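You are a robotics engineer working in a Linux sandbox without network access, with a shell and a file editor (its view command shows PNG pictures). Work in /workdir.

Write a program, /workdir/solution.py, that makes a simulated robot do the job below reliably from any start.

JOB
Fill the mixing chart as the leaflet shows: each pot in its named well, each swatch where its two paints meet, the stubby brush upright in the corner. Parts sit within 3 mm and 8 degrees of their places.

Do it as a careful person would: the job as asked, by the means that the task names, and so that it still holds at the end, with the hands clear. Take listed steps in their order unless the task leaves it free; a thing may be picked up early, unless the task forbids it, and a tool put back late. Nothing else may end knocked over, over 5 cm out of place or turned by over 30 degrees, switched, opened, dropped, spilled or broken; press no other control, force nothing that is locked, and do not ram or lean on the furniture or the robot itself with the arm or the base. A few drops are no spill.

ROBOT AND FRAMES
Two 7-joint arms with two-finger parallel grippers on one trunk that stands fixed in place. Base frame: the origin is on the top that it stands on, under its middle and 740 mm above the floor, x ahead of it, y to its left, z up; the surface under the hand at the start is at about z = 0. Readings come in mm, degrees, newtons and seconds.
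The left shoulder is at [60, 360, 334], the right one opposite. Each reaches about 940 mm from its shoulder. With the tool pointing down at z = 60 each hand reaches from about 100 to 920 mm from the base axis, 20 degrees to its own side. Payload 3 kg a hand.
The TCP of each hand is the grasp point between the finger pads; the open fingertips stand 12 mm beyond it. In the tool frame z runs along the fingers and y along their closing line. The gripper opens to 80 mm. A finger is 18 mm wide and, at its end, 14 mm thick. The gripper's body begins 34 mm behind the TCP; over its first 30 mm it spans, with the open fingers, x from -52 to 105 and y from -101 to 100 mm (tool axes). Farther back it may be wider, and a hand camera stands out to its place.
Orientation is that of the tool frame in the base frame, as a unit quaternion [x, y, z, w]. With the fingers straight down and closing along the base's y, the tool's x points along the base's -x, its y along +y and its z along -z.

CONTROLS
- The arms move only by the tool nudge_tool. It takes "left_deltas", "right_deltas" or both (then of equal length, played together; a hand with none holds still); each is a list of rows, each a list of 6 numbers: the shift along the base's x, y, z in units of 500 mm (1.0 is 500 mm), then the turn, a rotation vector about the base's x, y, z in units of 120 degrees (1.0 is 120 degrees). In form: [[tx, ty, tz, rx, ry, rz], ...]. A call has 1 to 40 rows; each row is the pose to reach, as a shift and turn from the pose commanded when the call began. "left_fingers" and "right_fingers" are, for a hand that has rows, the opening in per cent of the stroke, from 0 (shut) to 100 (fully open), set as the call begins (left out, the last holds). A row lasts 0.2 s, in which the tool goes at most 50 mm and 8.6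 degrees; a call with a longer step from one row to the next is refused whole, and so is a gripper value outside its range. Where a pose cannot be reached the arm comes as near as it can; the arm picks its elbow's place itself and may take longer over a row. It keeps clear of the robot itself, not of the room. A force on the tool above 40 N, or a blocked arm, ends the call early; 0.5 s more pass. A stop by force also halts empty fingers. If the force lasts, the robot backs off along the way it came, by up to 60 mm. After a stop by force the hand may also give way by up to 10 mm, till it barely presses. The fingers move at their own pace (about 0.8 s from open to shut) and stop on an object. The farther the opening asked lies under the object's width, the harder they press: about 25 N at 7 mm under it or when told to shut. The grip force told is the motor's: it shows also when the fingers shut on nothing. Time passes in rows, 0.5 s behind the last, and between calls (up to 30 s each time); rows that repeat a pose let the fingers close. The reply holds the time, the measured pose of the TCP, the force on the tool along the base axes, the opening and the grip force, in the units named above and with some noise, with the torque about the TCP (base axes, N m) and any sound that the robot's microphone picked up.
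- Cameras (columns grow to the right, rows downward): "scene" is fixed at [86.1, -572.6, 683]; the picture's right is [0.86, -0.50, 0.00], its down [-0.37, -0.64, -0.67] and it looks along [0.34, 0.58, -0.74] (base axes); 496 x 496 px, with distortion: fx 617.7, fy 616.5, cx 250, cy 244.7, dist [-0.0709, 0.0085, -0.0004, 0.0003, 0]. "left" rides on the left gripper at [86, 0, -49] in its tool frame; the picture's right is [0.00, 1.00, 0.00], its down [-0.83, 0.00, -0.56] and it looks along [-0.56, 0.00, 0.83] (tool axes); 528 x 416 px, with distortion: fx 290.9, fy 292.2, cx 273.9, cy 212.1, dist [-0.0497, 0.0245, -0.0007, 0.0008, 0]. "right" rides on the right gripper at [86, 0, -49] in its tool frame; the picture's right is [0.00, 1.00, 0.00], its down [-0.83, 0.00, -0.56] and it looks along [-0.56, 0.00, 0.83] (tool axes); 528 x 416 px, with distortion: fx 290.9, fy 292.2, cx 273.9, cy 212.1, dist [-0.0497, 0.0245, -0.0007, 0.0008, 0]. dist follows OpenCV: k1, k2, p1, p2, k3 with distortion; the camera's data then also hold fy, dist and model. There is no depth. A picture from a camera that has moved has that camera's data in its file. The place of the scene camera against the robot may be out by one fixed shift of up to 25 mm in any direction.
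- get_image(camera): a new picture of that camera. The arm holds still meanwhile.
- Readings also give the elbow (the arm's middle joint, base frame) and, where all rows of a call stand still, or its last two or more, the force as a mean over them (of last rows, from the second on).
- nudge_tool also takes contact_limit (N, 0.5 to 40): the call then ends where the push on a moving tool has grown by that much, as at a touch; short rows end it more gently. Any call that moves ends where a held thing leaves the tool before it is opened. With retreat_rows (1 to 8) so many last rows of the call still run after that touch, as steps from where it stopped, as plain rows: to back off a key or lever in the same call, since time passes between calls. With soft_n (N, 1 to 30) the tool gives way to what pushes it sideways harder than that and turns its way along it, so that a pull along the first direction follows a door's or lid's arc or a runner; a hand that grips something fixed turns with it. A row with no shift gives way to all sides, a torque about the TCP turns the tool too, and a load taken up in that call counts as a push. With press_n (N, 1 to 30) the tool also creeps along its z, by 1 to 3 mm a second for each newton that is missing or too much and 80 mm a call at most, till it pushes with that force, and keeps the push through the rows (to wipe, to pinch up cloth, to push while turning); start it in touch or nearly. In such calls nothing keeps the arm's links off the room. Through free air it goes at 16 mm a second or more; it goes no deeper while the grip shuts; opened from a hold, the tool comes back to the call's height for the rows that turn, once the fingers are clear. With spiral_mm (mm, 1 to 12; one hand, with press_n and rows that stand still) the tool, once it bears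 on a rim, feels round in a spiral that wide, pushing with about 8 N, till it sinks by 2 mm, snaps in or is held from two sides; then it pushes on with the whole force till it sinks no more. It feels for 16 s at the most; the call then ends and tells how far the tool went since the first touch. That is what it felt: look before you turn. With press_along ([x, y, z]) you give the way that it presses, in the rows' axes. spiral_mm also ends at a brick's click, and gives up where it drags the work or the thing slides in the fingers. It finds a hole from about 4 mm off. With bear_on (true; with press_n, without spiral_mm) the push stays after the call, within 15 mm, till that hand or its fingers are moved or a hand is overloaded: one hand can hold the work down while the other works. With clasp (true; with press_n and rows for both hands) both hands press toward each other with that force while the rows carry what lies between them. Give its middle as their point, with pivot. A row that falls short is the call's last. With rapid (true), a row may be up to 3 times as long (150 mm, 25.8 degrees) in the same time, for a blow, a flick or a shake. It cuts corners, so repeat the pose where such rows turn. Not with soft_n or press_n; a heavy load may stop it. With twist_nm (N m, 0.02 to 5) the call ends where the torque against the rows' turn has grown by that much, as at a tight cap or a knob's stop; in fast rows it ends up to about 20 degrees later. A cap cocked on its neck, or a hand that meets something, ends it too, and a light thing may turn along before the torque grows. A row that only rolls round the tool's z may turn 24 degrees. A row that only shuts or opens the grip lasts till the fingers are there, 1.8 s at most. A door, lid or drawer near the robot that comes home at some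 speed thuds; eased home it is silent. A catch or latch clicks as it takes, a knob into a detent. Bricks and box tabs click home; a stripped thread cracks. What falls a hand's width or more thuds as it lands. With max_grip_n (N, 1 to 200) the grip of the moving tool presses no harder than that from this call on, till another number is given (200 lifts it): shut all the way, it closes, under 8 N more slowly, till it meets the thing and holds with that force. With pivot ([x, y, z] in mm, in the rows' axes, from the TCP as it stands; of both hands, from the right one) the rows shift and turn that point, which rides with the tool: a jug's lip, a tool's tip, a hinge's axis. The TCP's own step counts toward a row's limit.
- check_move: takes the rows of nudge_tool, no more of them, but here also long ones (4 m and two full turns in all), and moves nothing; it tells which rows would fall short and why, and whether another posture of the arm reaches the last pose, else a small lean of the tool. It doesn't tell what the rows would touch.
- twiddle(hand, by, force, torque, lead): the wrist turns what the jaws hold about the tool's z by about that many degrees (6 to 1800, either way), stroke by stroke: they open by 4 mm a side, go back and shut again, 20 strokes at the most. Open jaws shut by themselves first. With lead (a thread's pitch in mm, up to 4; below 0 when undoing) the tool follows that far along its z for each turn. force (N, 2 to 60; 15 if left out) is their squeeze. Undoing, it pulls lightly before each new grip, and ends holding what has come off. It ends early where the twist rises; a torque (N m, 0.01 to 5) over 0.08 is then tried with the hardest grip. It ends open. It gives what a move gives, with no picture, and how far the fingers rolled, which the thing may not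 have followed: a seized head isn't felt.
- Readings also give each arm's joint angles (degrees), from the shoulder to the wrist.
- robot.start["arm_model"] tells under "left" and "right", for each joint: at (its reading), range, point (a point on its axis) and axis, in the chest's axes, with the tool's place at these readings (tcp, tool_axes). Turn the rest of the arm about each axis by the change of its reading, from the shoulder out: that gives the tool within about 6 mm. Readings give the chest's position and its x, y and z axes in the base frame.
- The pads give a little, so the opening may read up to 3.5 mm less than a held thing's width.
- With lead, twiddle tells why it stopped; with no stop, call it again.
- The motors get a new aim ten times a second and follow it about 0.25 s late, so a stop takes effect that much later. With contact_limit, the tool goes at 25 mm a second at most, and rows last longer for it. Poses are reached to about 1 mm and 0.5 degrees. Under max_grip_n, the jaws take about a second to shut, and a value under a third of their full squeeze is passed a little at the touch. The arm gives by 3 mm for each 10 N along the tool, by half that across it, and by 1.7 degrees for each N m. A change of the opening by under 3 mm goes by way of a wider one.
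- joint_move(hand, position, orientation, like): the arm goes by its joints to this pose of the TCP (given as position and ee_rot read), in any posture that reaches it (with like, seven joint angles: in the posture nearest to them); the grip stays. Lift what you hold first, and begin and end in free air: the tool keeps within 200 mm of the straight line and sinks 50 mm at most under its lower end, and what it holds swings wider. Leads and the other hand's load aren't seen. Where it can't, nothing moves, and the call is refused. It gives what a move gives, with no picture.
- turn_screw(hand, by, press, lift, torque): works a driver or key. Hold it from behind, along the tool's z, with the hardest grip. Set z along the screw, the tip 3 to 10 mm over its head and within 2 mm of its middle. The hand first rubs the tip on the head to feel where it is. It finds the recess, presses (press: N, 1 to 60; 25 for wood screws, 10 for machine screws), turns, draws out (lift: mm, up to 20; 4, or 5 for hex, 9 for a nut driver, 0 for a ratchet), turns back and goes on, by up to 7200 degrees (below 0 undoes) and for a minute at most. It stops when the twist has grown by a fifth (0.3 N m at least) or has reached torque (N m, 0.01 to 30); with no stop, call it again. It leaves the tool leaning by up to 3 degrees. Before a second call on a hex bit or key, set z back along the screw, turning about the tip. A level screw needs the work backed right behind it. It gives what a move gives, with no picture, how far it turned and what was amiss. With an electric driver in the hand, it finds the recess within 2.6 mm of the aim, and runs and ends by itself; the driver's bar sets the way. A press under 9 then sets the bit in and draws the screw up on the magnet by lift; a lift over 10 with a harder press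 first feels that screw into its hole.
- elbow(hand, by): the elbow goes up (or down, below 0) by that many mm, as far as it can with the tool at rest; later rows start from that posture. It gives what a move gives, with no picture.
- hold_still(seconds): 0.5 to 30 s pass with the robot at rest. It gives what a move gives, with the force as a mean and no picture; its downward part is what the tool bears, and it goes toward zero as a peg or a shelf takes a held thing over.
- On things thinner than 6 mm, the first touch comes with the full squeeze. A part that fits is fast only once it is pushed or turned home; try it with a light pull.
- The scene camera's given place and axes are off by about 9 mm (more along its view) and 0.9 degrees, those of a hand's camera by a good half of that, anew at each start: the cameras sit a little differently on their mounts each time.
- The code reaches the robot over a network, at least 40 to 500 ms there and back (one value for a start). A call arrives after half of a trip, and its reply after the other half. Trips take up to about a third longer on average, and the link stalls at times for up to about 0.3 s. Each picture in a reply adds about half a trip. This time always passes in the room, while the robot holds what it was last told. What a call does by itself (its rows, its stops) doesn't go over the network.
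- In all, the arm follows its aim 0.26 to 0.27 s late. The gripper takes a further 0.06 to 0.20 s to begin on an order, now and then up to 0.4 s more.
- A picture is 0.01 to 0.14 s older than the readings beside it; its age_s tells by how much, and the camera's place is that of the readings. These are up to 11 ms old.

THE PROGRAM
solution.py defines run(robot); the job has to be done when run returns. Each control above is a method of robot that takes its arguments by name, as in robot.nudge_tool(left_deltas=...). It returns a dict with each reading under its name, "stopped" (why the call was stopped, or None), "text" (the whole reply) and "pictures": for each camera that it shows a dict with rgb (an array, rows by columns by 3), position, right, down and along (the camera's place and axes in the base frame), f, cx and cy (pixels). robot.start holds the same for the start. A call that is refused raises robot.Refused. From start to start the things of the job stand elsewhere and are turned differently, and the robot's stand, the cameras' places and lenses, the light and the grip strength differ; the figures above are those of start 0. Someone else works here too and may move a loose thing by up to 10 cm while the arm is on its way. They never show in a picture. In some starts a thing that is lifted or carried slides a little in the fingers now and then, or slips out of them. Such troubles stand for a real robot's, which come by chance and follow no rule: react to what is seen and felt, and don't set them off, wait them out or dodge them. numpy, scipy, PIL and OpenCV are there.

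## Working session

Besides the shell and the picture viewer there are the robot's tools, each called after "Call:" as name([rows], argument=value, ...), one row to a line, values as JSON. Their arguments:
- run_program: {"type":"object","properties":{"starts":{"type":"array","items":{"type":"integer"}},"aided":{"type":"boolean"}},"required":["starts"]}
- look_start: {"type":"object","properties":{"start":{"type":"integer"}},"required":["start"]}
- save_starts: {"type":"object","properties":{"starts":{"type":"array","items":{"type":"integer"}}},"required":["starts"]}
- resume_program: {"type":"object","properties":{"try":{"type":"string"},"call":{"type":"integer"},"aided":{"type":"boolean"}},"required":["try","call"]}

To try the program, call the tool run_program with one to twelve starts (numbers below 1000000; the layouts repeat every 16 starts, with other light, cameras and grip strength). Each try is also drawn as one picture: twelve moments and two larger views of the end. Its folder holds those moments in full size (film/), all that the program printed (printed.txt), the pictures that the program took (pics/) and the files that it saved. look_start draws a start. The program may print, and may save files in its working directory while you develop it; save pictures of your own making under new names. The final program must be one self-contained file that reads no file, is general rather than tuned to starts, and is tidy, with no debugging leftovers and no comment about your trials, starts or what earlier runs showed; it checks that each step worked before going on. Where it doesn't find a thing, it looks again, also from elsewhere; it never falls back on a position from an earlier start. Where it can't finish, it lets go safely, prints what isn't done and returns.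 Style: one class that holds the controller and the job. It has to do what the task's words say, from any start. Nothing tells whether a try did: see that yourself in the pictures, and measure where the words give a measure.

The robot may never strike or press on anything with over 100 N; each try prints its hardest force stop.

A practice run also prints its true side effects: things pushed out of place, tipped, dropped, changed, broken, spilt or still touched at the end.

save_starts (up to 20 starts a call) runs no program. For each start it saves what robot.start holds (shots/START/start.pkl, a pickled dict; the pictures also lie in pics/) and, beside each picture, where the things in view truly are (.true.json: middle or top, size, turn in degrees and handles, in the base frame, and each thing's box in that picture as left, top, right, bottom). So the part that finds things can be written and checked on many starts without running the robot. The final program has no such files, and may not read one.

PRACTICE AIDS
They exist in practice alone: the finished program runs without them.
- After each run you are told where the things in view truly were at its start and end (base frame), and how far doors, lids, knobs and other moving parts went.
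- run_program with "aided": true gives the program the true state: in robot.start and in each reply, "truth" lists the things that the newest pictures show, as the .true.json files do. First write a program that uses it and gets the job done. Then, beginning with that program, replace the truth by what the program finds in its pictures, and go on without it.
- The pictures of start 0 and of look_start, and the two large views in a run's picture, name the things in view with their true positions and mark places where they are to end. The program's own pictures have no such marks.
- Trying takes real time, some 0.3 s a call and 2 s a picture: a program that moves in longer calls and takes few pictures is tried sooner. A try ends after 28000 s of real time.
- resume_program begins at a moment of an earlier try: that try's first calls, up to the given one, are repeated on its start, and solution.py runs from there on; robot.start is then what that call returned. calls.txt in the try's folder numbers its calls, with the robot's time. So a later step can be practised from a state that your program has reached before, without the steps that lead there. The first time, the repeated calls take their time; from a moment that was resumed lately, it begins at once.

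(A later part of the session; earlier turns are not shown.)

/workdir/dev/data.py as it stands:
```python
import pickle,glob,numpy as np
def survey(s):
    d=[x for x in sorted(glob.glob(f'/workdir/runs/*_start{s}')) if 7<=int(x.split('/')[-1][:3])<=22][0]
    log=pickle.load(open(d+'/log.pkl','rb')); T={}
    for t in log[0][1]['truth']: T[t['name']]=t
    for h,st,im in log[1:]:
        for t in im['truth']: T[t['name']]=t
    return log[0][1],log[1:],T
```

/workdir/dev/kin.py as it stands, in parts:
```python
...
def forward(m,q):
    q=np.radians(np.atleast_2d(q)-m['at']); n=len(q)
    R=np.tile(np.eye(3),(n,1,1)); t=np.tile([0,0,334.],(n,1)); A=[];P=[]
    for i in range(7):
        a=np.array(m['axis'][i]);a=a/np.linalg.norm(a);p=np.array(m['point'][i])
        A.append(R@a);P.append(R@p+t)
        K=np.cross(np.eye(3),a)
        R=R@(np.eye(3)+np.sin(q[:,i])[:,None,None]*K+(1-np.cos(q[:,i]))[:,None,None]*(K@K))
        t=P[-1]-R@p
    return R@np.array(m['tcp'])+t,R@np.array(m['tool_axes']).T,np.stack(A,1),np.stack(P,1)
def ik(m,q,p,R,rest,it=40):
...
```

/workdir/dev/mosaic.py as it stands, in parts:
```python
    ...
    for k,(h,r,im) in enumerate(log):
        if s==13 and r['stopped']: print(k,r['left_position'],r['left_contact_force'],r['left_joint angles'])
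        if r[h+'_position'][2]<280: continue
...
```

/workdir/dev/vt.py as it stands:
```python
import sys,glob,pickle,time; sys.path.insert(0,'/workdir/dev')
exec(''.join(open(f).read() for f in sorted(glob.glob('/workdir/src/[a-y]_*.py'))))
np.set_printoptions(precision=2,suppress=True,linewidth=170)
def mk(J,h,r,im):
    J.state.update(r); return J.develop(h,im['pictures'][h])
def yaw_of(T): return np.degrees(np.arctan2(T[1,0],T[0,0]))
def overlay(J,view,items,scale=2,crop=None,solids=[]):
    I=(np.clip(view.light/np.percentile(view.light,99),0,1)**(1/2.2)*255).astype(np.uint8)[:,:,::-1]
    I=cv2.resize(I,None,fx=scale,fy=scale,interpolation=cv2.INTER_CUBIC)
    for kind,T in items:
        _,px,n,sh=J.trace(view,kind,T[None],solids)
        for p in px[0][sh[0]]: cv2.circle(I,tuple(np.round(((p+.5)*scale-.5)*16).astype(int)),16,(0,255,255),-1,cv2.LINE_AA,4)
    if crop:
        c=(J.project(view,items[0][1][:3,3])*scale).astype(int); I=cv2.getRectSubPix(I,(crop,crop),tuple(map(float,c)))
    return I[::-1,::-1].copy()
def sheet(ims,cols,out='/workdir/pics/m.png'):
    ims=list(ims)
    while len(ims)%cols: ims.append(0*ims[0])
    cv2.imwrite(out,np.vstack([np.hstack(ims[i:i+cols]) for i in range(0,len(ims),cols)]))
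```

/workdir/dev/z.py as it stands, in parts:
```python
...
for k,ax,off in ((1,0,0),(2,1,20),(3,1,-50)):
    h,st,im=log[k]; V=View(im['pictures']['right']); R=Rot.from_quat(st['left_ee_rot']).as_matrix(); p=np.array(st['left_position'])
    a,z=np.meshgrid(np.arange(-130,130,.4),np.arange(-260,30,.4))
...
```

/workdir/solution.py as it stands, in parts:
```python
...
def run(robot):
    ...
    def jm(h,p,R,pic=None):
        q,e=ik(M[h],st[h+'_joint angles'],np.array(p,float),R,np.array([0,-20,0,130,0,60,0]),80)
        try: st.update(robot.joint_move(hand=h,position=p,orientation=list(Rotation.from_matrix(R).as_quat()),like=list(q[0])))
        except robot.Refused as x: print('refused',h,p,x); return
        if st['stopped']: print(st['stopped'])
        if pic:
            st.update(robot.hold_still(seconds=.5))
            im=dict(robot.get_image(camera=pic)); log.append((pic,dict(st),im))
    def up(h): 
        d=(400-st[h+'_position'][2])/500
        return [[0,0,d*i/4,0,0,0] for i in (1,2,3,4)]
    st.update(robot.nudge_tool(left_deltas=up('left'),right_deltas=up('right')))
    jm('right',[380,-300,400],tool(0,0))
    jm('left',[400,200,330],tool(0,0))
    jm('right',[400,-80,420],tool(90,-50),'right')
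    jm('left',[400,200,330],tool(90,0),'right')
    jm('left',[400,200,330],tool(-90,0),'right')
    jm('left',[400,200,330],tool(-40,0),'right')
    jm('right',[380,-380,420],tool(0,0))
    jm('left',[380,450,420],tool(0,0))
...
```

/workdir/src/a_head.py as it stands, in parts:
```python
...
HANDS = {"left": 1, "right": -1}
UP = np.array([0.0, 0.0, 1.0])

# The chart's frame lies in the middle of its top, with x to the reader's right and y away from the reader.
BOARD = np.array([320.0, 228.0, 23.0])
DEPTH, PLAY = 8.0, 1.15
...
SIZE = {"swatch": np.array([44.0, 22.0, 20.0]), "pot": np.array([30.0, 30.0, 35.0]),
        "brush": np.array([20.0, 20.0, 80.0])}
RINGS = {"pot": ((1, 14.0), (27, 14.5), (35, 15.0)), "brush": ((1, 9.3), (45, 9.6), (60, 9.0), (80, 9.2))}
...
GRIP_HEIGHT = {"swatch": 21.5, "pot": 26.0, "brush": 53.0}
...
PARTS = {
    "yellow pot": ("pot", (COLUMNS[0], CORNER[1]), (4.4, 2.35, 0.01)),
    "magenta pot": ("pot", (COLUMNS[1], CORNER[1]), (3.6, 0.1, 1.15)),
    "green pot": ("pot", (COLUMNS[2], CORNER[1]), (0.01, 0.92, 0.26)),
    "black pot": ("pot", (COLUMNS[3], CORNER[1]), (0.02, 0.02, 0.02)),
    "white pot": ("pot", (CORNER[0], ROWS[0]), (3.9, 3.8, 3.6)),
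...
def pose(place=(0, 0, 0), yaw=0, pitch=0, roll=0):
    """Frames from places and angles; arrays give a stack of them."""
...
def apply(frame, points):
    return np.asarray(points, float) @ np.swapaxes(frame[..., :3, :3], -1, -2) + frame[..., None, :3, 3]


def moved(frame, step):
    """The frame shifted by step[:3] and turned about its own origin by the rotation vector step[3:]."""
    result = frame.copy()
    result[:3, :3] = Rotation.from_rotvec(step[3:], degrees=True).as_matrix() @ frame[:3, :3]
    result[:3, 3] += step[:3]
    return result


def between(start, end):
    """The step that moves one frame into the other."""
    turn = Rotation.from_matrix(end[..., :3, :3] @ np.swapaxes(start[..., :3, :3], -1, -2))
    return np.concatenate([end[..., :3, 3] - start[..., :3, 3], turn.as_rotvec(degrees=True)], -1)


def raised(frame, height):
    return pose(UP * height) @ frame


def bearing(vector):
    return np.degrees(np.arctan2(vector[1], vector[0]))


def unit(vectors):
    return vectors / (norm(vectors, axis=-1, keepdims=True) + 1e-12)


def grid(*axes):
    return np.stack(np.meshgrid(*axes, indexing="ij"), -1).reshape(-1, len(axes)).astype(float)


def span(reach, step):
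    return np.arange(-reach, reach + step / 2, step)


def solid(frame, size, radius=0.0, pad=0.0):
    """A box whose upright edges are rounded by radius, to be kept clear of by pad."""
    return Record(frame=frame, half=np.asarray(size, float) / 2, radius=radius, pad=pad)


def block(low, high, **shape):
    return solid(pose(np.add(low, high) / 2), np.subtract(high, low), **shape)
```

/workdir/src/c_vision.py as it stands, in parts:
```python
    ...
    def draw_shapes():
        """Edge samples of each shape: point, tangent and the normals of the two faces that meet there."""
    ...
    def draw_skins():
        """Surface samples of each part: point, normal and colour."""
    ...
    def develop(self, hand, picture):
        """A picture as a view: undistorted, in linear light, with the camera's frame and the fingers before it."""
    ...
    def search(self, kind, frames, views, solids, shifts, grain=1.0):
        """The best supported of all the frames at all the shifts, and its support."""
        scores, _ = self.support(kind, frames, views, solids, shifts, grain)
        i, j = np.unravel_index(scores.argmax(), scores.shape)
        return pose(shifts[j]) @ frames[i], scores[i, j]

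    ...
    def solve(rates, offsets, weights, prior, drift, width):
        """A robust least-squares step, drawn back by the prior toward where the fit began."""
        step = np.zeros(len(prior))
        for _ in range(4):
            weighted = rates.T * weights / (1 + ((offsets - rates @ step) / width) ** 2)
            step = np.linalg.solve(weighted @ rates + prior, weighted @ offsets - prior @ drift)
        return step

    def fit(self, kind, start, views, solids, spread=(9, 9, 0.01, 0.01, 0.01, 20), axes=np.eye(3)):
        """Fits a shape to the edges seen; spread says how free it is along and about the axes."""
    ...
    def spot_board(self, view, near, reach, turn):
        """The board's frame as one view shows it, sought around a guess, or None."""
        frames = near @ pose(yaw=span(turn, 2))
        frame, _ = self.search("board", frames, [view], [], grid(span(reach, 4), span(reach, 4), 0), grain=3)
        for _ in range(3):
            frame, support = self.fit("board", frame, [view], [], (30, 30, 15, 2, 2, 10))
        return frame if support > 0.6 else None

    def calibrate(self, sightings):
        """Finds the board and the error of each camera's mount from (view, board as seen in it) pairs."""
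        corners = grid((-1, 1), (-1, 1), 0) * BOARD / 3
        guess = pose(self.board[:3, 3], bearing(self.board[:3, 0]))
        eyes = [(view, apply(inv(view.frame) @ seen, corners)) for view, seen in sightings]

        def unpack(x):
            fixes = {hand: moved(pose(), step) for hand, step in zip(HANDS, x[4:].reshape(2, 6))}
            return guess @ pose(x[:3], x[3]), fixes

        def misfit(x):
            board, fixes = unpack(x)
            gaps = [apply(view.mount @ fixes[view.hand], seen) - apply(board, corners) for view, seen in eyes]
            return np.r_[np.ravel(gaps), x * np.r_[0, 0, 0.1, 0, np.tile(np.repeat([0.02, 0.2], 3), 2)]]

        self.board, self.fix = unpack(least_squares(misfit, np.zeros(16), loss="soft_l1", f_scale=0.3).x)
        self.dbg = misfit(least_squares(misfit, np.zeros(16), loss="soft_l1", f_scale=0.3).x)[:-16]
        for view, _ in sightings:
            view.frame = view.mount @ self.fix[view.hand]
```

```bash
cd /workdir/src; python3 - <<'EOF'
s=open('d_world.py').read()
s=s.replace(''', support=support, cost=cost[best])
                for name, cost in costs.items() if cost[best] < 2.8]''',''')
                for name, cost in costs.items() if cost[best] < min(least[best] + 0.6, 3.2)]''')
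s=s.replace('''        best = np.argmin(np.min(list(costs.values()), 0) + 0.25 * (frames[:, 2, 2] < 0.9))
''','''        least = np.min(list(costs.values()), 0)
        best = np.argmin(least + 0.25 * (frames[:, 2, 2] < 0.9))
''')
s=s.replace("                    self.finds[find.name] = find\n","").replace("                self.ntiles += 1\n","").replace("        self.allfinds = finds\n","").replace("        self.dbg = support\n","").replace("> 0.03","> 0.04")
s=s.replace('''                       block((-80, y - 72, 0), (130, y + 72, 140), radius=70, pad=2)]''','''                       block((-80, y - 72, 0), (130, y + 72, 140), radius=70, pad=2),
                       block((-5, y - 65, 140), (125, y + 65, 400), radius=65, pad=2)]''')
s=s.replace("for y in self.bases:",'for y in (model["point"][0][1] for model in self.models.values()):')
s=s.replace('''        if self.board is not None:
            solids.append(solid(raised''','''        else:
            solids.append(block((400, -2000, 0), (3000, 2000, 285)))
        if self.board is not None:
            solids.append(solid(raised''')
open('d_world.py','w').write(s)
s=open('c_vision.py').read()
s=''.join(l for l in s.splitlines(True) if 'self.dbg' not in l)
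open('c_vision.py','w').write(s)
s=open('a_head.py').read()
s=s.replace('''UP = np.array([0.0, 0.0, 1.0])
''','''UP = np.array([0.0, 0.0, 1.0])
DOWN = np.diag([-1.0, 1.0, -1.0, 1.0])
STROKE, HOVER = 80.0, 50.0
''')
open('a_head.py','w').write(s)
EOF
cat > b_init.py <<'EOF'
class MixingChart:
    """Sees the table, plans the arms' moves and fills the chart in the leaflet's order."""

    def __init__(self, robot):
        self.robot = robot
        self.state = dict(robot.start)
        self.models = {hand: {key: np.array(value, float) for key, value in robot.start["arm_model"][hand].items()}
                       for hand in HANDS}
        self.shapes, self.skins = self.draw_shapes(), self.draw_skins()
        self.fix = {hand: pose() for hand in HANDS}
        self.camera = inv(self.tool("right")) @ self.develop("right", robot.start["pictures"]["right"]).mount
        self.board = self.leaflet = None
        self.walls, self.table_edge = [680.0, 540.0], -700.0
        self.frames, self.placed = {}, set()
        self.active = self.load = None

EOF
cat > e_motion.py <<'EOF'
    # ---- Arms ----

    def call(self, control, **arguments):
        """Runs one control, keeps its readings and tells why it was stopped, if it was."""
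        self.state.update(getattr(self.robot, control)(**arguments))
        if self.load:
            self.frames[self.load.name] = self.tool(self.active) @ self.load.grip
        return self.state["stopped"]

    def tool(self, hand):
        frame = pose(self.state[hand + "_position"])
        frame[:3, :3] = Rotation.from_quat(self.state[hand + "_ee_rot"]).as_matrix()
        return frame

    def joints(self, hand):
        return np.array(self.state[hand + "_joint angles"], float)

    def forward(self, hand, joints):
        """For rows of joint angles: the tool's frames, and each joint's axis and a point on it."""
        model, axes, pivots = self.models[hand], [], []
        frames = pose(np.tile(self.state["chest position"], (len(joints), 1)))
        for axis, point, angle in zip(unit(model["axis"]), model["point"], np.radians(joints - model["at"]).T):
            axes.append(frames[:, :3, :3] @ axis)
            pivots.append(frames[:, :3, :3] @ point + frames[:, :3, 3])
            cross, angle = np.cross(np.eye(3), axis), angle[:, None, None]
            frames[:, :3, :3] = frames[:, :3, :3] @ (np.eye(3) + np.sin(angle) * cross
                                                     + (1 - np.cos(angle)) * (cross @ cross))
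            frames[:, :3, 3] = pivots[-1] - frames[:, :3, :3] @ point
        tool = pose(model["tcp"])
        tool[:3, :3] = Rotation.from_matrix(model["tool_axes"].T).as_matrix()
        return frames @ tool, np.stack(axes, 1), np.stack(pivots, 1)

    def inverse(self, hand, goals, seeds, rounds=30):
        """Joint angles that reach the goals, close to the seeds and off the limits, and which goals they do reach."""
        low, high = self.models[hand]["range"].T
        joints, scale = seeds.copy(), np.repeat([1 / 300, np.pi / 180], 3)
        for left in range(rounds, -1, -1):
            frames, axes, pivots = self.forward(hand, joints)
            errors = between(frames, goals) * scale
            if not left:
                return joints, norm(errors, axis=1) < 0.005
            rates = np.dstack([np.cross(axes, frames[:, None, :3, 3] - pivots) / 300, axes])
            ease = 0.15 * (seeds - joints) * [0, 0, 1, 0, 0.5, 0, 0]
            ease = np.radians(ease + 0.5 * (np.clip(joints, low + 20, high - 20) - joints)) * (left > 6)
            errors -= (ease[:, None] @ rates)[:, 0]
            spread = rates.transpose(0, 2, 1) @ rates + 1e-3 * np.eye(6)
            step = np.degrees((rates @ np.linalg.solve(spread, errors[..., None]))[..., 0] + ease)
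            joints = np.clip(joints + step / np.maximum(1, abs(step).max(1, keepdims=True) / 25), low + 4, high - 4)

    def seeds(self, hand, goals, swing=0):
        """Elbow-up postures that face the goals, with the elbow swung aside and the hand turned their way."""
        model, joints = self.models[hand], np.tile([0.0, 0, swing, 0, 0, 60, -45], (len(goals), 1))
        wrists = goals[:, :3, 3] - 207 * goals[:, :3, 2] - model["point"][0]
        joints[:, 0] = bearing(wrists.T) * np.sign(model["axis"][0, 2]) - swing
        joints[:, 1], joints[:, 3] = 10, 130
        frames, axes, _ = self.forward(hand, joints)
        twist = np.degrees(np.arctan2((np.cross(frames[:, :3, 1], goals[:, :3, 1]) * axes[:, 6]).sum(1),
                                      (frames[:, :3, 1] * goals[:, :3, 1]).sum(1)))
        joints[:, 6] += twist
        return joints

    def arm_spheres(self, hand, joints):
        """Middles and radii of balls that enclose the arm between shoulder and hand."""
        _, axes, pivots = self.forward(hand, joints)
        shoulder, upper, elbow, wrist = (pivots[:, i] for i in (1, 2, 3, 4))
        forearm = axes[:, 4] * np.sign(((elbow - wrist) * axes[:, 4]).sum(1, keepdims=True))
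        balls = [(0.4 * shoulder + 0.6 * upper, 65), (0.1 * shoulder + 0.9 * upper, 70), (pivots[:, 6], 52)]
        balls += [(wrist + forearm * length, 62) for length in (0, 80, 160, 240, 320)]
        for side in (-1, 1):
            balls += [(elbow + side * 50 * axes[:, 3], 65), (wrist + side * 70 * axes[:, 5], 55),
                      (wrist + side * 65 * axes[:, 5] + 90 * forearm, 45)]
        return np.stack([middle for middle, _ in balls], 1), np.array([radius for _, radius in balls])

    def hand_spheres(self, width, load=None):
        """Middles, in the tool's frame, and radii of balls on the hand, its camera and what it holds."""
        groups = [(grid((-7, 7), (-1, 1), z) * (1, width / 2 + out, 1), 2)
                  for z, out in ((10, 2), (10, 12), (-6, 2), (-6, 12.5), (-18, 19), (-28, 24))]
        groups += [(grid(span(18, 12), span(96, 16), -39), 5), (grid(0, span(78, 26), (-62, -98, -132)), 25),
                   (grid((-48, -32), (-12, 12), (-52, -84)), 4), (grid((40, 65), 0, -92), 12),
                   (grid(95, 0, -70), 23), (grid(0, 0, (-150, -195)), 46)]
        if load:
            kind = PARTS[load.name][0]
            hull = self.shapes[kind][0][::3]
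            groups.append((apply(load.grip, hull - np.sign(hull) * 1.5), 0.5))
        return np.vstack([points for points, _ in groups]), np.concatenate([[r] * len(p) for p, r in groups])

    def other_arm(self, hand):
        """The other arm as solids, where it stands or, if it is out, where it will be parked."""
        other, = set(HANDS) - {hand}
        joints = self.home(other)[1] if other == self.active else self.joints(other)
        middles, radii = self.arm_spheres(other, joints[None])
        wrist = solid(self.forward(other, joints[None])[0][0] @ pose((30, 0, -90)), (170, 205, 205), pad=10)
        return [wrist] + [solid(pose(p), [2 * r] * 3, r, pad=5) for p, r in zip(middles[0], radii)]

    def hand_room(self, frames, spheres, solids):
        return (self.distance(apply(frames, spheres[0]), solids) - spheres[1]).min(-1)

    def arm_room(self, hand, joints):
        middles, radii = self.arm_spheres(hand, joints)
        return (self.distance(middles, self.fixtures() + self.other_arm(hand)) - radii).min(-1)

    def postures(self, hand, goals, spheres, solids, lift=0.0):
        """For each goal of the tool: a cost (inf if it can't be had) and the joint angles lift above it."""
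        costs, postures = np.full(len(goals), np.inf), np.zeros((len(goals), 7))
        low, high = self.models[hand]["range"].T
        room = np.min([self.hand_room(raised(goals, h), spheres, solids) for h in {0, lift / 2, lift}], 0)
        for swing in (0, -45, 45):
            todo = np.flatnonzero((room > 0) & (costs > 40))
            if len(todo):
                lower, good = self.inverse(hand, goals[todo], self.seeds(hand, goals[todo], swing))
                upper, also = self.inverse(hand, raised(goals[todo], lift), lower, 6 if lift else 0)
                gap = np.minimum(self.arm_room(hand, lower), self.arm_room(hand, upper))
                strain = np.maximum(16 - np.minimum(lower - low, high - lower), 0).sum(1)
                cost = 3 * strain + np.maximum(20 - gap, 0) + 0.1 * abs(lower[:, 1:6] - (0, 0, 120, 0, 60)).sum(1)
                better = good & also & (gap > 0) & (cost < costs[todo])
                costs[todo[better]], postures[todo[better]] = cost[better], upper[better]
        return costs, postures

    def home(self, hand):
        """Where an arm waits, high over its own side: the tool's frame and the joint angles."""
        goal = pose([(340, 370 * HANDS[hand], 470)]) @ DOWN
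        return goal[0], self.inverse(hand, goal, self.seeds(hand, goal))[0][0]

    def route(self, hand, goal, joints, barred):
        """Postures that lead to the goal by moves straight in the joints, as low and direct as is clear."""
        start, here = self.joints(hand), self.tool(hand)
        spheres = self.hand_spheres(self.state[hand + "_width"], self.load)
        solids = self.solids(self.load and self.load.name) + self.other_arm(hand)

        def room(path):
            return np.minimum(self.hand_room(self.forward(hand, path)[0], spheres, solids), self.arm_room(hand, path))

        def clear(i, j):
            shares = np.linspace(0, 1, int(abs(nodes[j] - nodes[i]).max() / 1.5) + 3)[:, None]
            path = nodes[i] + shares * (nodes[j] - nodes[i])
            gaps, out = room(path), np.minimum(abs(path - start).max(1), abs(path - joints).max(1))
            return (gaps > np.minimum(least + 0.5 * out, 10)).all()

        nodes, least = np.array([start, joints]), min(room(np.array([start, joints])).min(), 0) - 1
        if (0, 1) not in barred and clear(0, 1):
            return [(1, joints)]
        shares, lifts, outs = grid((0, 0.5, 1), (0, 45, 120, 260), (0, 1)).T
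        vias = np.array([moved(here, share * between(here, goal)) for share in shares])
        vias[:, :3, 3] += np.outer(lifts, UP) + np.outer(outs, (1, 1, 0)) * 0.4 * ((340, 0, 0) - vias[:, :3, 3])
        vias, good = self.inverse(hand, vias, start + shares[:, None] * (joints - start))
        vias = np.vstack([vias[good], self.home(hand)[1]])
        nodes = np.vstack([nodes, vias[room(vias) > 10]])
        heights = self.forward(hand, nodes)[0][:, 2, 3]
        lengths = norm((nodes[:, None] - nodes) * (1, 1, 1, 1, 0.6, 0.6, 0.3), axis=-1) + 10
        lengths += 0.1 * np.maximum(heights[:, None], heights)
        for pair in barred | {(0, 1)}:
            lengths[pair] = 0
        checked = set()
        while True:
            before, chain = dijkstra(lengths, indices=0, return_predecessors=True)[1], [1]
            if before[1] < 0:
                raise RuntimeError("no clear way for the arm")
            while chain[0]:
                chain.insert(0, before[chain[0]])
            for pair in zip(chain, chain[1:]):
                if pair not in checked and not clear(*pair):
                    lengths[pair] = 0
                    break
                checked.add(pair)
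            else:
                return [(i, nodes[i]) for i in chain[1:]]

    def travel(self, hand, goal, joints):
        """Takes the arm through free air to the goal; the other arm is parked first."""
        if self.active not in (None, hand):
            self.park(self.active)
        self.active, barred = hand, set()
        for _ in range(4):
            last = 0
            try:
                for node, target in self.route(hand, goal, joints, barred):
                    start = self.joints(hand)
                    legs = int(abs(target - start)[:6].max() / 55) + 1
                    for leg in range(1, legs + 1):
                        like = start + (target - start) * leg / legs
                        frame = goal if (node, leg) == (1, legs) else self.forward(hand, like[None])[0][0]
                        if self.call("joint_move", hand=hand, position=frame[:3, 3].tolist(), like=like.tolist(),
                                     orientation=Rotation.from_matrix(frame[:3, :3]).as_quat().tolist()):
                            raise RuntimeError(f"stopped on the way: {self.state['stopped']}")
                        last = node if leg == legs else -1
                return
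            except self.robot.Refused:
                barred = barred | {(0, node)} if last == 0 else set()
        raise RuntimeError("the arm refuses the way")

    def park(self, hand):
        self.travel(hand, *self.home(hand))
        self.active = None

    def rows(self, hand, goal, pace=25.0):
        step = between(self.tool(hand), goal)
        count = int(max(norm(step[:3]) / pace, norm(step[3:]) / 6)) + 1
        return np.outer(np.arange(1, count + 1) / count, step / np.repeat([500, 120], 3)).tolist()

    def slide(self, hand, goal, width=None, **limits):
        """A short straight move of the tool; tells why it was stopped, if it was."""
        if width is not None:
            limits[hand + "_fingers"] = min(100.0, 100 * width / STROKE)
        return self.call("nudge_tool", **{hand + "_deltas": self.rows(hand, goal)}, **limits)

    def set_fingers(self, hand, width):
        self.call("nudge_tool", **{hand + "_deltas": [[0] * 6] * 3, hand + "_fingers": min(100.0, 100 * width / STROKE)})

    def settle(self, hand, goal, tolerance, tries):
        """Corrects the tool's pose until it is that close to the goal."""
        for _ in range(tries):
            error = between(self.tool(hand), goal)
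            if norm(error * (1, 1, 0.4, 0.3, 0.3, 0.4)) < tolerance or self.slide(hand, goal):
                break

    def look(self, hand):
        self.call("hold_still", seconds=0.5)
        return self.develop(hand, self.robot.get_image(camera=hand)["pictures"][hand])

    def look_at(self, point, distance, yaw=0.0, slant=0.0, hand=None):
        """A view of the point from about that far, slanting from above toward the bearing yaw; None if none is had."""
        hand = hand or ("left" if point[1] > 150 else "right")
        turns, slants, extras = grid(span(90, 30), span(30, 15), (0, 70, 140)).T
        cameras = pose(point, yaw + turns, -(slant + slants)) @ pose((0, 0, 0), 90, 0, 180)
        goals = cameras @ pose(np.outer(-distance - extras, UP)) @ inv(self.camera)
        order = np.argsort(abs(turns) / 30 + abs(slants) / 12 + extras / 50)
        for batch in np.split(order, [1, 12]):
            costs, postures = self.postures(hand, goals[batch], self.hand_spheres(STROKE + 30), self.solids())
            for i in np.flatnonzero(costs < 70)[:2]:
                try:
                    self.travel(hand, goals[batch[i]], postures[i])
                except RuntimeError:
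                    continue
                if self.state[hand + "_width"] < STROKE - 5:
                    self.set_fingers(hand, STROKE)
                return [self.look(hand)]
        return []

EOF
cat > f_job.py <<'EOF'
    # ---- Getting to know the table ----

    def find_board(self):
        """Looks from high up, from one place after another, until the board shows."""
        for x, y in product((330, 450), (50, -250, 350)):
            for view in self.look_at((x, y, 0), 450, slant=10, hand="right"):
                seen = self.spot_board(view, pose((x, y, BOARD[2]), -90), 160, 24)
                if seen is not None:
                    self.board = pose((*seen[:2, 3], BOARD[2]), bearing(seen[:3, 0]))
                    return view, seen
        raise RuntimeError("the board is not in sight")

    def find_room(self):
        """Measures the leaflet, the walls and the table's open edge."""
        middle, views = self.board[:3, 3] * (1, 1, 0), []
        for yaw in (0, -25, 25):
            views += self.look_at(middle + (230, 0, 60), 480, yaw, 38, "right")
            self.leaflet = self.spot_leaflet(views)
            if self.leaflet is not None:
                break
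        else:
            raise RuntimeError("the leaflet is not in sight")
        aside = self.look_at((450, middle[1] - 450, 0), 500, -20, 20, "right")
        back = self.spot_line(views + aside, pose(grid(np.arange(self.leaflet[0, 3] + 100, 1100, 3), middle[1], 0), 90))
        edge = self.spot_line(aside, pose(grid(380, np.arange(middle[1] - 250, -1100, -3), 0)))
        views += aside + self.look_at((400, middle[1] + 450, 0), 500, 60, 30, "left")
        side = self.spot_line(views[-1:], pose(grid(380, np.arange(middle[1] + 250, 1200, 3), 0)))
        self.walls = [self.walls[0] if back is None else back[0], self.walls[1] if side is None else side[1]]
        self.table_edge = self.table_edge if edge is None else edge[1] + 15
        return views

    def get_ready(self):
        """Raises the hands, finds board and room, calibrates both cameras on the board and surveys the table."""
        lifts = {hand + "_deltas": np.outer(np.linspace(0.1, 1, 10), [0, 0, (420 - self.tool(hand)[2, 3]) / 500, 0, 0, 0])
                 for hand in HANDS}
        self.call("nudge_tool", **{key: rows.tolist() for key, rows in lifts.items()})
        self.park("left")
        sightings = [self.find_board()]
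        views = self.find_room()
        for hand, side in HANDS.items():
            for yaw, slant, distance in ((0, 0, 300), (70, 25, 230), (-70, 25, 230), (0, 35, 220), (0, -15, 210)):
                for view in self.look_at(self.board[:3, 3], distance, yaw * side, slant, hand):
                    seen = self.spot_board(view, self.board, 28, 2)
                    sightings += [] if seen is None else [(view, seen)]
        if min(sum(view.hand == hand for view, _ in sightings) for hand in HANDS) < 3:
            raise RuntimeError("too few views of the board")
        self.calibrate(sightings)
        for view in views:
            view.frame = view.mount @ self.fix[view.hand]
        self.leaflet = self.fit("leaflet", self.leaflet, views[:1], [], (9, 9, 0.5, 0.5, 0.5, 3))[0]
        self.survey([view for view, _ in sightings] + views)

    def survey(self, views, yaw=0, slant=5):
        """Looks over the whole table and adds the parts that are not yet known."""
        for y, x in product(np.linspace(self.table_edge + 180, self.walls[1] - 200, 4), (self.walls[0] - 240, 200)):
            views = views + self.look_at((x, y, 0), 340, yaw, slant * np.sign(x - 300))
        tiles = self.table_points(36)
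        self.scan(views, tiles[~self.over_board(tiles, -10)])

    def seek(self, name, near):
        """Finds a part again: around where it last was, then from elsewhere, then all over the table."""
        self.frames.pop(name, None)
        tiles, views = self.table_points(36), []
        for yaw, slant, reach in ((0, 10, 150), (50, 20, 220), (-50, -10, 300)):
            views += self.look_at((*near[:2], 0), 200 + reach / 2, yaw, slant)
            self.scan(views, tiles[(norm(tiles - near, axis=1) < reach) & ~self.over_board(tiles, -10)])
            if name in self.frames:
                return
        self.survey(views, 30, 15)

    def track(self, name, view):
        """Fits a part anew in a close view, and tells whether it is still about where it was."""
        kind, old, solids = PARTS[name][0], self.frames[name], self.solids(name)
        turns = span(16, 4) if kind == "swatch" or old[2, 2] < 0.9 else [0]
        frames = pose(old[:3, 3], turns) @ pose(-old[:3, 3]) @ old
        frame, _ = self.search(kind, frames, [view], solids, grid(span(6, 1), span(6, 1), 0))
        frame, support = self.fit(kind, frame, [view], solids)
        costs = self.colour_costs(kind, frame[None], [view], solids)
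        self.frames[name] = frame
        return support > 0.3 and costs[name] < min(costs.values()) + 0.5

    # ---- Choosing grasps and places ----

    def slot(self, name, board, yaws=0):
        """The frame of a part that sits in its place."""
        kind, place, _ = PARTS[name]
        return board @ pose((*place, SIZE[kind][2] / 2 - DEPTH), yaws)

    def grasps(self, name, tilts):
        """Ways to hold a part: the tool's frames, the part's width between the fingers, and a cost."""
        kind, frame = PARTS[name][0], self.frames[name]
        size, axes, upright = SIZE[kind], frame[:3, :3], frame[2, 2] > 0.8
        if kind == "swatch":
            lines = [(axes[:, i] * side, size[i]) for i, side in product(range(3), (-1, 1)) if abs(axes[2, i]) < 0.55]
        elif abs(frame[2, 2]) > 0.95:
            lines = [(line, size[0]) for line in (frame @ pose(yaw=np.arange(0, 360, 15)))[:, :3, 0]]
        else:
            lines = [(unit(np.cross(axes[:, 2], UP)) * side, size[0]) for side in (-1, 1)]
        point = frame[:3, 3] + axes[:, 2] * (GRIP_HEIGHT[kind] - size[2] / 2) * (upright or kind == "brush")
        point[2] = max(point[2], frame[2, 3] + self.lowest(kind, frame) + 16,
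                       frame[2, 3] - self.lowest(kind, frame) - 26)
        options = []
        for (line, width), tilt in product(lines, tilts):
            fingers = unit(line * line[2] - UP)
            tool = pose(point)
            tool[:3, :3] = np.c_[np.cross(line, fingers), line, fingers]
            options.append(Record(tool=tool @ pose(pitch=tilt), width=width, cost=0.5 * abs(tilt)))
        return options

    def lowest(self, kind, frames):
        """How far below its middle a part's lowest point lies (negative)."""
        upward = abs(frames[..., 2, :3])
        if kind in RINGS:
            return -(norm(upward[..., :2], axis=-1) * SIZE[kind][0] + upward[..., 2] * SIZE[kind][2]) / 2
        return -upward @ SIZE[kind] / 2

    def free_spots(self, name):
        """Open places on the table, near a part, where it could be taken up again in any way."""
        points, solids = self.table_points(30), self.solids(name)[1:]
        merit = 3 * np.minimum(self.distance(points + UP * 10, solids), 65)
        merit += np.minimum(self.distance(points + UP * 70, solids), 150)
        merit += np.minimum(points[:, 1] - self.table_edge, 100) + np.minimum(points[:, 0], 220)
        merit -= 0.1 * norm(points - self.frames[name][:3, 3], axis=1)
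        for model in self.models.values():
            merit += 0.5 * np.minimum(norm(points - model["point"][0], axis=1), 280)
        return points[np.argsort(-merit)[:3]]

    def choose(self, hand, load, frames, costs, start):
        """The cheapest of the frames at which the hand can leave its load, or None."""
        tools, solids = frames @ inv(load.grip), self.solids(load.name)
        more, postures = self.postures(hand, tools, self.hand_spheres(load.width + 8), solids, HOVER)
        costs = costs + more + 0.08 * abs(postures - start).sum(1)
        best = costs.argmin()
        return Record(frame=frames[best], joints=postures[best], cost=costs[best]) if costs[best] < np.inf else None

    def to_slot(self, hand, load, start):
        yaws = np.arange(0, 360, 15 if PARTS[load.name][0] in RINGS else 180)
        return self.choose(hand, load, self.slot(load.name, self.board, yaws), 0, start)

    def to_table(self, hand, load, start, tool):
        """Where to set a part down for a new grasp, turned toward upright about the fingers' closing line."""
        kind, frame = PARTS[load.name][0], tool @ load.grip
        up = np.eye(3)[abs(frame[2, :3]).argmax()] if kind == "swatch" or abs(frame[2, 2]) > 0.7 else (1, 1, 0)
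        level = Rotation.align_vectors([UP], [frame[:3, :3] @ (frame[2, :3] * up)])[0].as_rotvec(degrees=True)
        frame, line = moved(frame, np.r_[-frame[:3, 3], level]), Rotation.from_rotvec(level, True).apply(tool[:3, 1])
        options, spots = [], self.free_spots(load.name)
        for turn, whole in ((0, 0), (90, 90), (-90, -90), (68, 90), (-68, -90)):
            if not turn or (frame[2, 2] < 0.7 and (turn == whole or kind != "brush")):
                rest, turned = (moved(frame, np.r_[0, 0, 0, line * angle]) for angle in (whole, turn))
                options.append((150 * (1 - rest[2, 2]) + abs(whole - turn), raised(turned, -self.lowest(kind, turned))))
        for cost, turned in sorted(options, key=lambda option: option[0]):
            frames = np.concatenate([pose(spot, np.arange(0, 360, 30)) @ turned for spot in spots])
            choice = self.choose(hand, load, frames, 150 + cost, start)
            if choice:
                return choice
        return None

    def plan(self, name, avoid):
        """The best hand and grasp for a part, judged by both the taking and the leaving; avoid lists failed grasps."""
        solids, best = self.solids(name), None
        for tilts in ((0,), (-15, 15, 28), (-28, 40, 48, 54)):
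            grasps = self.grasps(name, tilts)
            for hand, width in product(HANDS, sorted({grasp.width for grasp in grasps})):
                group = [grasp for grasp in grasps if grasp.width == width]
                tools, spheres = np.array([grasp.tool for grasp in group]), self.hand_spheres(width + 16)
                costs, postures = self.postures(hand, tools, spheres, solids, HOVER)
                costs += [grasp.cost for grasp in group] + 0.03 * abs(postures - self.joints(hand)).sum(1)
                costs += 3 * np.maximum(10 - self.hand_room(tools, spheres, solids[1:]), 0) + 8 * (hand != self.active)
                for failed_hand, failed in avoid:
                    costs += 200 * (failed_hand == hand) * (norm(between(tools, failed), axis=1) < 20)
                for i in np.argsort(costs)[:3]:
                    if costs[i] < (best.cost if best else np.inf):
                        load = Record(name=name, width=width, grip=inv(tools[i]) @ self.frames[name])
                        goal = self.to_slot(hand, load, postures[i])
                        if not goal and costs[i] + 150 < (best.cost if best else np.inf):
                            goal = self.to_table(hand, load, postures[i], tools[i])
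                        if goal and costs[i] + goal.cost < (best.cost if best else np.inf):
                            best = Record(hand=hand, load=load, tool=tools[i], joints=postures[i],
                                          cost=costs[i] + goal.cost)
            if best and best.cost < 90:
                break
        return best

    # ---- Handling ----

    def holding(self, hand):
        return abs(self.state[hand + "_width"] - self.load.width + 1) < 4

    def pick(self, plan):
        """Looks at the part from just above, grasps it and lifts it."""
        hand, name = plan.hand, plan.load.name
        self.travel(hand, raised(plan.tool, HOVER), plan.joints)
        self.set_fingers(hand, plan.load.width + 16)
        if not self.track(name, self.look(hand)):
            self.seek(name, self.frames[name][:3, 3])
            return False
        tool = self.frames[name] @ inv(plan.load.grip)
        self.slide(hand, raised(tool, 25), contact_limit=6)
        self.settle(hand, raised(tool, 25), 1.2, 2)
        if self.slide(hand, tool, contact_limit=5):
            raise RuntimeError("the fingers met something on the way down")
        self.settle(hand, tool, 0.8, 3)
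        self.set_fingers(hand, 0)
        self.load = plan.load
        self.load.grip = inv(self.tool(hand)) @ self.frames[name]
        self.load.grip[1, 3] = 0
        if not self.holding(hand):
            raise RuntimeError("the fingers did not close on the part")
        self.slide(hand, raised(self.tool(hand), HOVER))
        return True

    def gauge(self, hand, view):
        """Measures how the part sits between the fingers."""
        kind, tool = PARTS[self.load.name][0], self.tool(hand)
        frame, support = self.fit(kind, tool @ self.load.grip, [view], [], (2, 1, 1, 0.5, 2, 1), tool[:3, :3])
        self.load.grip, self.frames[self.load.name] = inv(tool) @ frame, frame
        return support

    def insert(self, hand, goal):
        """Sets the held part into its place."""
        name, load = self.load.name, self.load
        self.travel(hand, raised(goal.frame @ inv(load.grip), HOVER), goal.joints)
        self.slide(hand, raised(goal.frame @ inv(load.grip), DEPTH + 8))
        view = self.look(hand)
        self.gauge(hand, view)
        parts = [self.body_of(*item) for item in self.frames.items()]
        board, support = self.fit("board", self.board, [view], parts, (5, 5, 1, 0.3, 0.3, 2))
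        tool = board @ inv(self.board) @ goal.frame @ inv(load.grip)
        for attempt in range(6):
            self.settle(hand, raised(tool, DEPTH + 2), 0.3, 8)
            self.slide(hand, raised(tool, 1), contact_limit=2.5)
            if self.tool(hand)[2, 3] - tool[2, 3] < 4:
                break
        self.release(hand)
        self.placed.add(name)

    def release(self, hand):
        width, self.load = self.load.width, None
        self.set_fingers(hand, width + 8)
        self.slide(hand, raised(self.tool(hand), HOVER))

    def set_down(self, hand, goal):
        tool = goal.frame @ inv(self.load.grip)
        self.travel(hand, raised(tool, HOVER), goal.joints)
        self.slide(hand, raised(tool, 8))
        self.slide(hand, raised(tool, -1), contact_limit=2.5)
        self.release(hand)

    def place(self, name):
        for attempt in range(4):
            if name in self.placed:
                return
            plan = self.plan(name, [])
            if self.pick(plan):
                hand = plan.hand
                goal = self.to_slot(hand, self.load, self.joints(hand))
                if goal:
                    self.insert(hand, goal)
                else:
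                    self.set_down(hand, self.to_table(hand, self.load, self.joints(hand), self.tool(hand)))

    def run(self):
        self.get_ready()
        for name in PARTS:
            self.place(name)
        self.park(self.active)


EOF
cat > /tmp/p1.py <<'EOF'
exec(open('/workdir/dev/vt.py').read())
from data import survey
cv2.setNumThreads(1)
def desc(T):
    tilt=np.degrees(np.arctan2(T[2,0],-T[2,2])); return 'yaw %4.0f tilt %3.0f'%(np.degrees(np.arctan2(-T[0,1],T[1,1])),tilt)
for s in map(int,sys.argv[1:]):
    st,log,T=survey(s); J=MixingChart(Record(start=st))
    J.board,J.fix,(J.leaflet,J.walls,J.table_edge),J.frames=pickle.load(open(f'/workdir/dev/world{s}.pkl','rb'))
    def put(h,q):
        F=J.forward(h,q[None])[0][0]; J.state[h+'_joint angles']=q; J.state[h+'_position']=F[:3,3]; J.state[h+'_ee_rot']=Rotation.from_matrix(F[:3,:3]).as_quat(); J.state[h+'_width']=30
    for h in HANDS: put(h,J.home(h)[1])
    t0=time.time(); vias=0
    for n in PARTS:
        for k in range(3):
            t=time.time(); p=J.plan(n,[])
            if not p: print(s,n,J.frames[n][:3,3],'NO PLAN'); del J.frames[n]; break
            h=p.hand
            if J.active not in (None,h): put(J.active,J.home(J.active)[1])
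            J.active=h
            try:
                r1=J.route(h,raised(p.tool,HOVER),p.joints,set()); put(h,p.joints); J.load=p.load
                g=J.to_slot(h,p.load,p.joints); direct=bool(g); g=g or J.to_table(h,p.load,p.joints,p.tool)
                r2=J.route(h,raised(g.frame@inv(p.load.grip),HOVER),g.joints,set())
            except RuntimeError as e: print(s,n,e); r1=r2=[]
            put(h,g.joints); J.load=None; vias+=len(r1)+len(r2)-2
            if p.cost>75: print(s,n.ljust(17),J.frames[n][:3,3].round(),h,desc(p.tool),'w',p.load.width,p.joints.round(),'cost %.0f'%p.cost,'slot' if direct else g.frame[:3,3].round(),desc(g.frame@inv(p.load.grip)),len(r1),len(r2),'%.1fs'%(time.time()-t))
            J.frames[n]=g.frame
            if direct: break
    print(s,'total %.0f s'%(time.time()-t0),'vias',vias)
EOF
export OMP_NUM_THREADS=1 OPENBLAS_NUM_THREADS=1; (python3 /tmp/p1.py 0 3 7 > /tmp/o1 2>&1 & python3 /tmp/p1.py 9 10 11 > /tmp/o2 2>&1; wait); cat /tmp/o1 /tmp/o2
```

```text
0 leaf green swatch [652.2  -74.66  10.  ] NO PLAN
0 violet swatch     [ 273. -139.   10.] left yaw  -97 tilt   0 w 44.0 [ 67.  25.   0. 128.  -0.  27. -30.] cost 77 slot yaw    0 tilt  -0 1 1 2.2s
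0 crimson swatch    [ 228. -289.   10.] left yaw -140 tilt -15 w 22.0 [ 65.  40.  10. 103.  15.  32. -80.] cost 101 slot yaw   90 tilt -15 1 1 7.4s
0 total 64 s vias 3
3 green pot         [201. 430.  17.] right yaw  -30 tilt  28 w 30.0 [68. 65. 12. 58. 21. 53. 91.] cost 89 slot yaw   30 tilt  28 2 2 3.0s
3 pale pink swatch  [111.  66.  10.] right yaw -133 tilt -15 w 22.0 [  76.   16.    5.  142.   12.   36. -156.] cost 79 slot yaw  -90 tilt -15 1 1 1.4s
3 grey swatch [452.97  93.37  10.  ] NO PLAN
3 orange swatch     [ 346. -319.   10.] right yaw  130 tilt  15 w 22.0 [  5.   1.  -6. 168. -86.  11. -46.] cost 79 slot yaw   90 tilt  15 1 1 6.4s
3 crimson swatch    [ 315. -249.   10.] left yaw -131 tilt  -0 w 22.0 [ 67.  40.   0. 101.  -0.  39. -64.] cost 76 slot yaw  -90 tilt  -0 1 1 2.0s
3 maroon swatch     [ 176. -279.   10.] left yaw -113 tilt   0 w 44.0 [ 80.  38.   0. 104.  -0.  38. -33.] cost 190 [ 330. -231.   10.] yaw -113 tilt  -0 1 1 3.8s
3 total 52 s vias 8
7 orange swatch     [ 311. -275.   10.] right yaw   -7 tilt  15 w 22.0 [-46.  -5.  67. 170.  25.  28.   4.] cost 108 slot yaw   90 tilt  15 1 1 7.8s
7 crimson swatch    [ 231. -282.   10.] left yaw  -59 tilt  15 w 22.0 [73. 48.  1. 84.  3. 63. 13.] cost 94 slot yaw  -90 tilt  15 1 1 7.2s
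7 brush [190.46 392.09  10.  ] NO PLAN
7 total 60 s vias 6
9 red pot           [ 77. 496.  17.] left yaw   75 tilt  54 w 30.0 [-78.   7.  -1. 166.  -4.  62.  -1.] cost 85 slot yaw  -90 tilt  54 1 1 3.7s
9 mint swatch       [503. -77.  10.] right yaw   27 tilt   0 w 44.0 [ 33.  23.  -0. 132.   0.  25.   6.] cost 183 [ 600. -287.   10.] yaw   -3 tilt  -0 1 1 4.4s
9 total 56 s vias 3
10 black pot         [128. 463.  17.] left yaw   60 tilt  54 w 30.0 [-59.   6.   0. 168.   2.  61.   0.] cost 91 slot yaw  -45 tilt  54 2 2 4.0s
10 pale pink swatch  [100. -53.  10.] left yaw  -14 tilt  54 w 22.0 [ 57.  27.  11. 130.  40.  66.  23.] cost 221 [390. 490.  10.] yaw   46 tilt  54 1 2 3.1s
10 crimson swatch    [ 327. -343.   10.] left yaw  -80 tilt -15 w 22.0 [ 67.  50.   2.  88.   3.  28. -14.] cost 106 slot yaw   90 tilt -15 1 1 8.2s
10 total 63 s vias 8
11 black pot         [175. 433.  17.] left yaw   30 tilt  54 w 30.0 [-31.   7.  -0. 166.  -1.  62.  -0.] cost 81 slot yaw  -45 tilt  54 2 2 5.7s
11 orange swatch     [ 325. -265.   10.] right yaw   14 tilt  15 w 22.0 [ 19.   0.   1. 167.   3.  28.   2.] cost 77 slot yaw   90 tilt  15 1 1 7.2s
11 crimson swatch    [ 141. -140.   10.] left yaw  -78 tilt  15 w 22.0 [ 80.  25.   0. 124.   1.  45.   2.] cost 80 slot yaw  -90 tilt  15 1 1 6.4s
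11 total 69 s vias 13
```

```bash
cat > /tmp/p2.py <<'EOF'
exec(open('/workdir/dev/vt.py').read())
from data import survey
s=7
st,log,T=survey(s); J=MixingChart(Record(start=st))
J.board,J.fix,(J.leaflet,J.walls,J.table_edge),J.frames=pickle.load(open(f'/workdir/dev/world{s}.pkl','rb'))
J.frames={'brush':J.frames['brush']}
for tilt in (28,40,48,54):
  for g in J.grasps('brush',(tilt,)):
    sp=J.hand_spheres(36); d=np.array([J.distance(apply(g.tool,sp[0]),[b])-sp[1] for b in J.solids('brush')]); i,j=np.unravel_index(d.argmin(),d.shape)
    q,ok=J.inverse('left',g.tool[None],J.seeds('left',g.tool[None]))
    print(tilt,g.tool[:3,3],g.tool[:3,2],'room %.1f'%d.min(),i,sp[0][j],q.round(),ok,J.arm_room('left',q))
ims=[]
for s,i in ((12,2),(13,2),(0,17),(9,17),(8,1),(3,0)):
    st,log,T=survey(s); ims.append(cv2.resize(log[i][2]['pictures'][log[i][0]]['rgb'][::-1,::-1,::-1],None,fx=1.2,fy=1.2))
sheet(ims,3)
EOF
python3 /tmp/p2.py
```

```text
28 [203.05 395.34  16.  ] [-0.45 -0.12 -0.88] room 0.9 7 [ 95.   0. -70.] [[-14.   7.   0. 170.   1.  22.  -0.]] [False] [55.06]
28 [203.05 395.34  16.  ] [ 0.45  0.12 -0.88] room -57.2 8 [   0.    0. -195.] [[ -17.  -95.   -8.  170.   -8.   74. -179.]] [False] [56.94]
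40 [203.05 395.34  16.  ] [-0.62 -0.16 -0.77] room 1.8 0 [ -7. -20.  10.] [[-14.  14.   0. 170.   0.  36.  -0.]] [ True] [40.6]
40 [203.05 395.34  16.  ] [ 0.62  0.16 -0.77] room -73.4 8 [   0.    0. -195.] [[ -25.   63.    3.  170.   -2.  -29. -190.]] [False] [-78.38]
48 [203.05 395.34  16.  ] [-0.72 -0.19 -0.67] room 1.6 13 [-18. -96. -39.] [[-14.  19.   0. 164.   0.  45.   0.]] [ True] [30.91]
48 [203.05 395.34  16.  ] [ 0.72  0.19 -0.67] room -71.6 7 [   0.    0. -150.] [[151.  44. 148. 170. 149.  29. -18.]] [False] [29.99]
54 [203.05 395.34  16.  ] [-0.78 -0.2  -0.59] room -2.7 13 [-18. -96. -39.] [[-14.  22.   0. 160.   0.  52.   0.]] [ True] [22.78]
54 [203.05 395.34  16.  ] [ 0.78  0.2  -0.59] room -83.8 7 [   0.    0. -150.] [[153.  34. 153. 170. 149.  48. -15.]] [False] [33.16]
```

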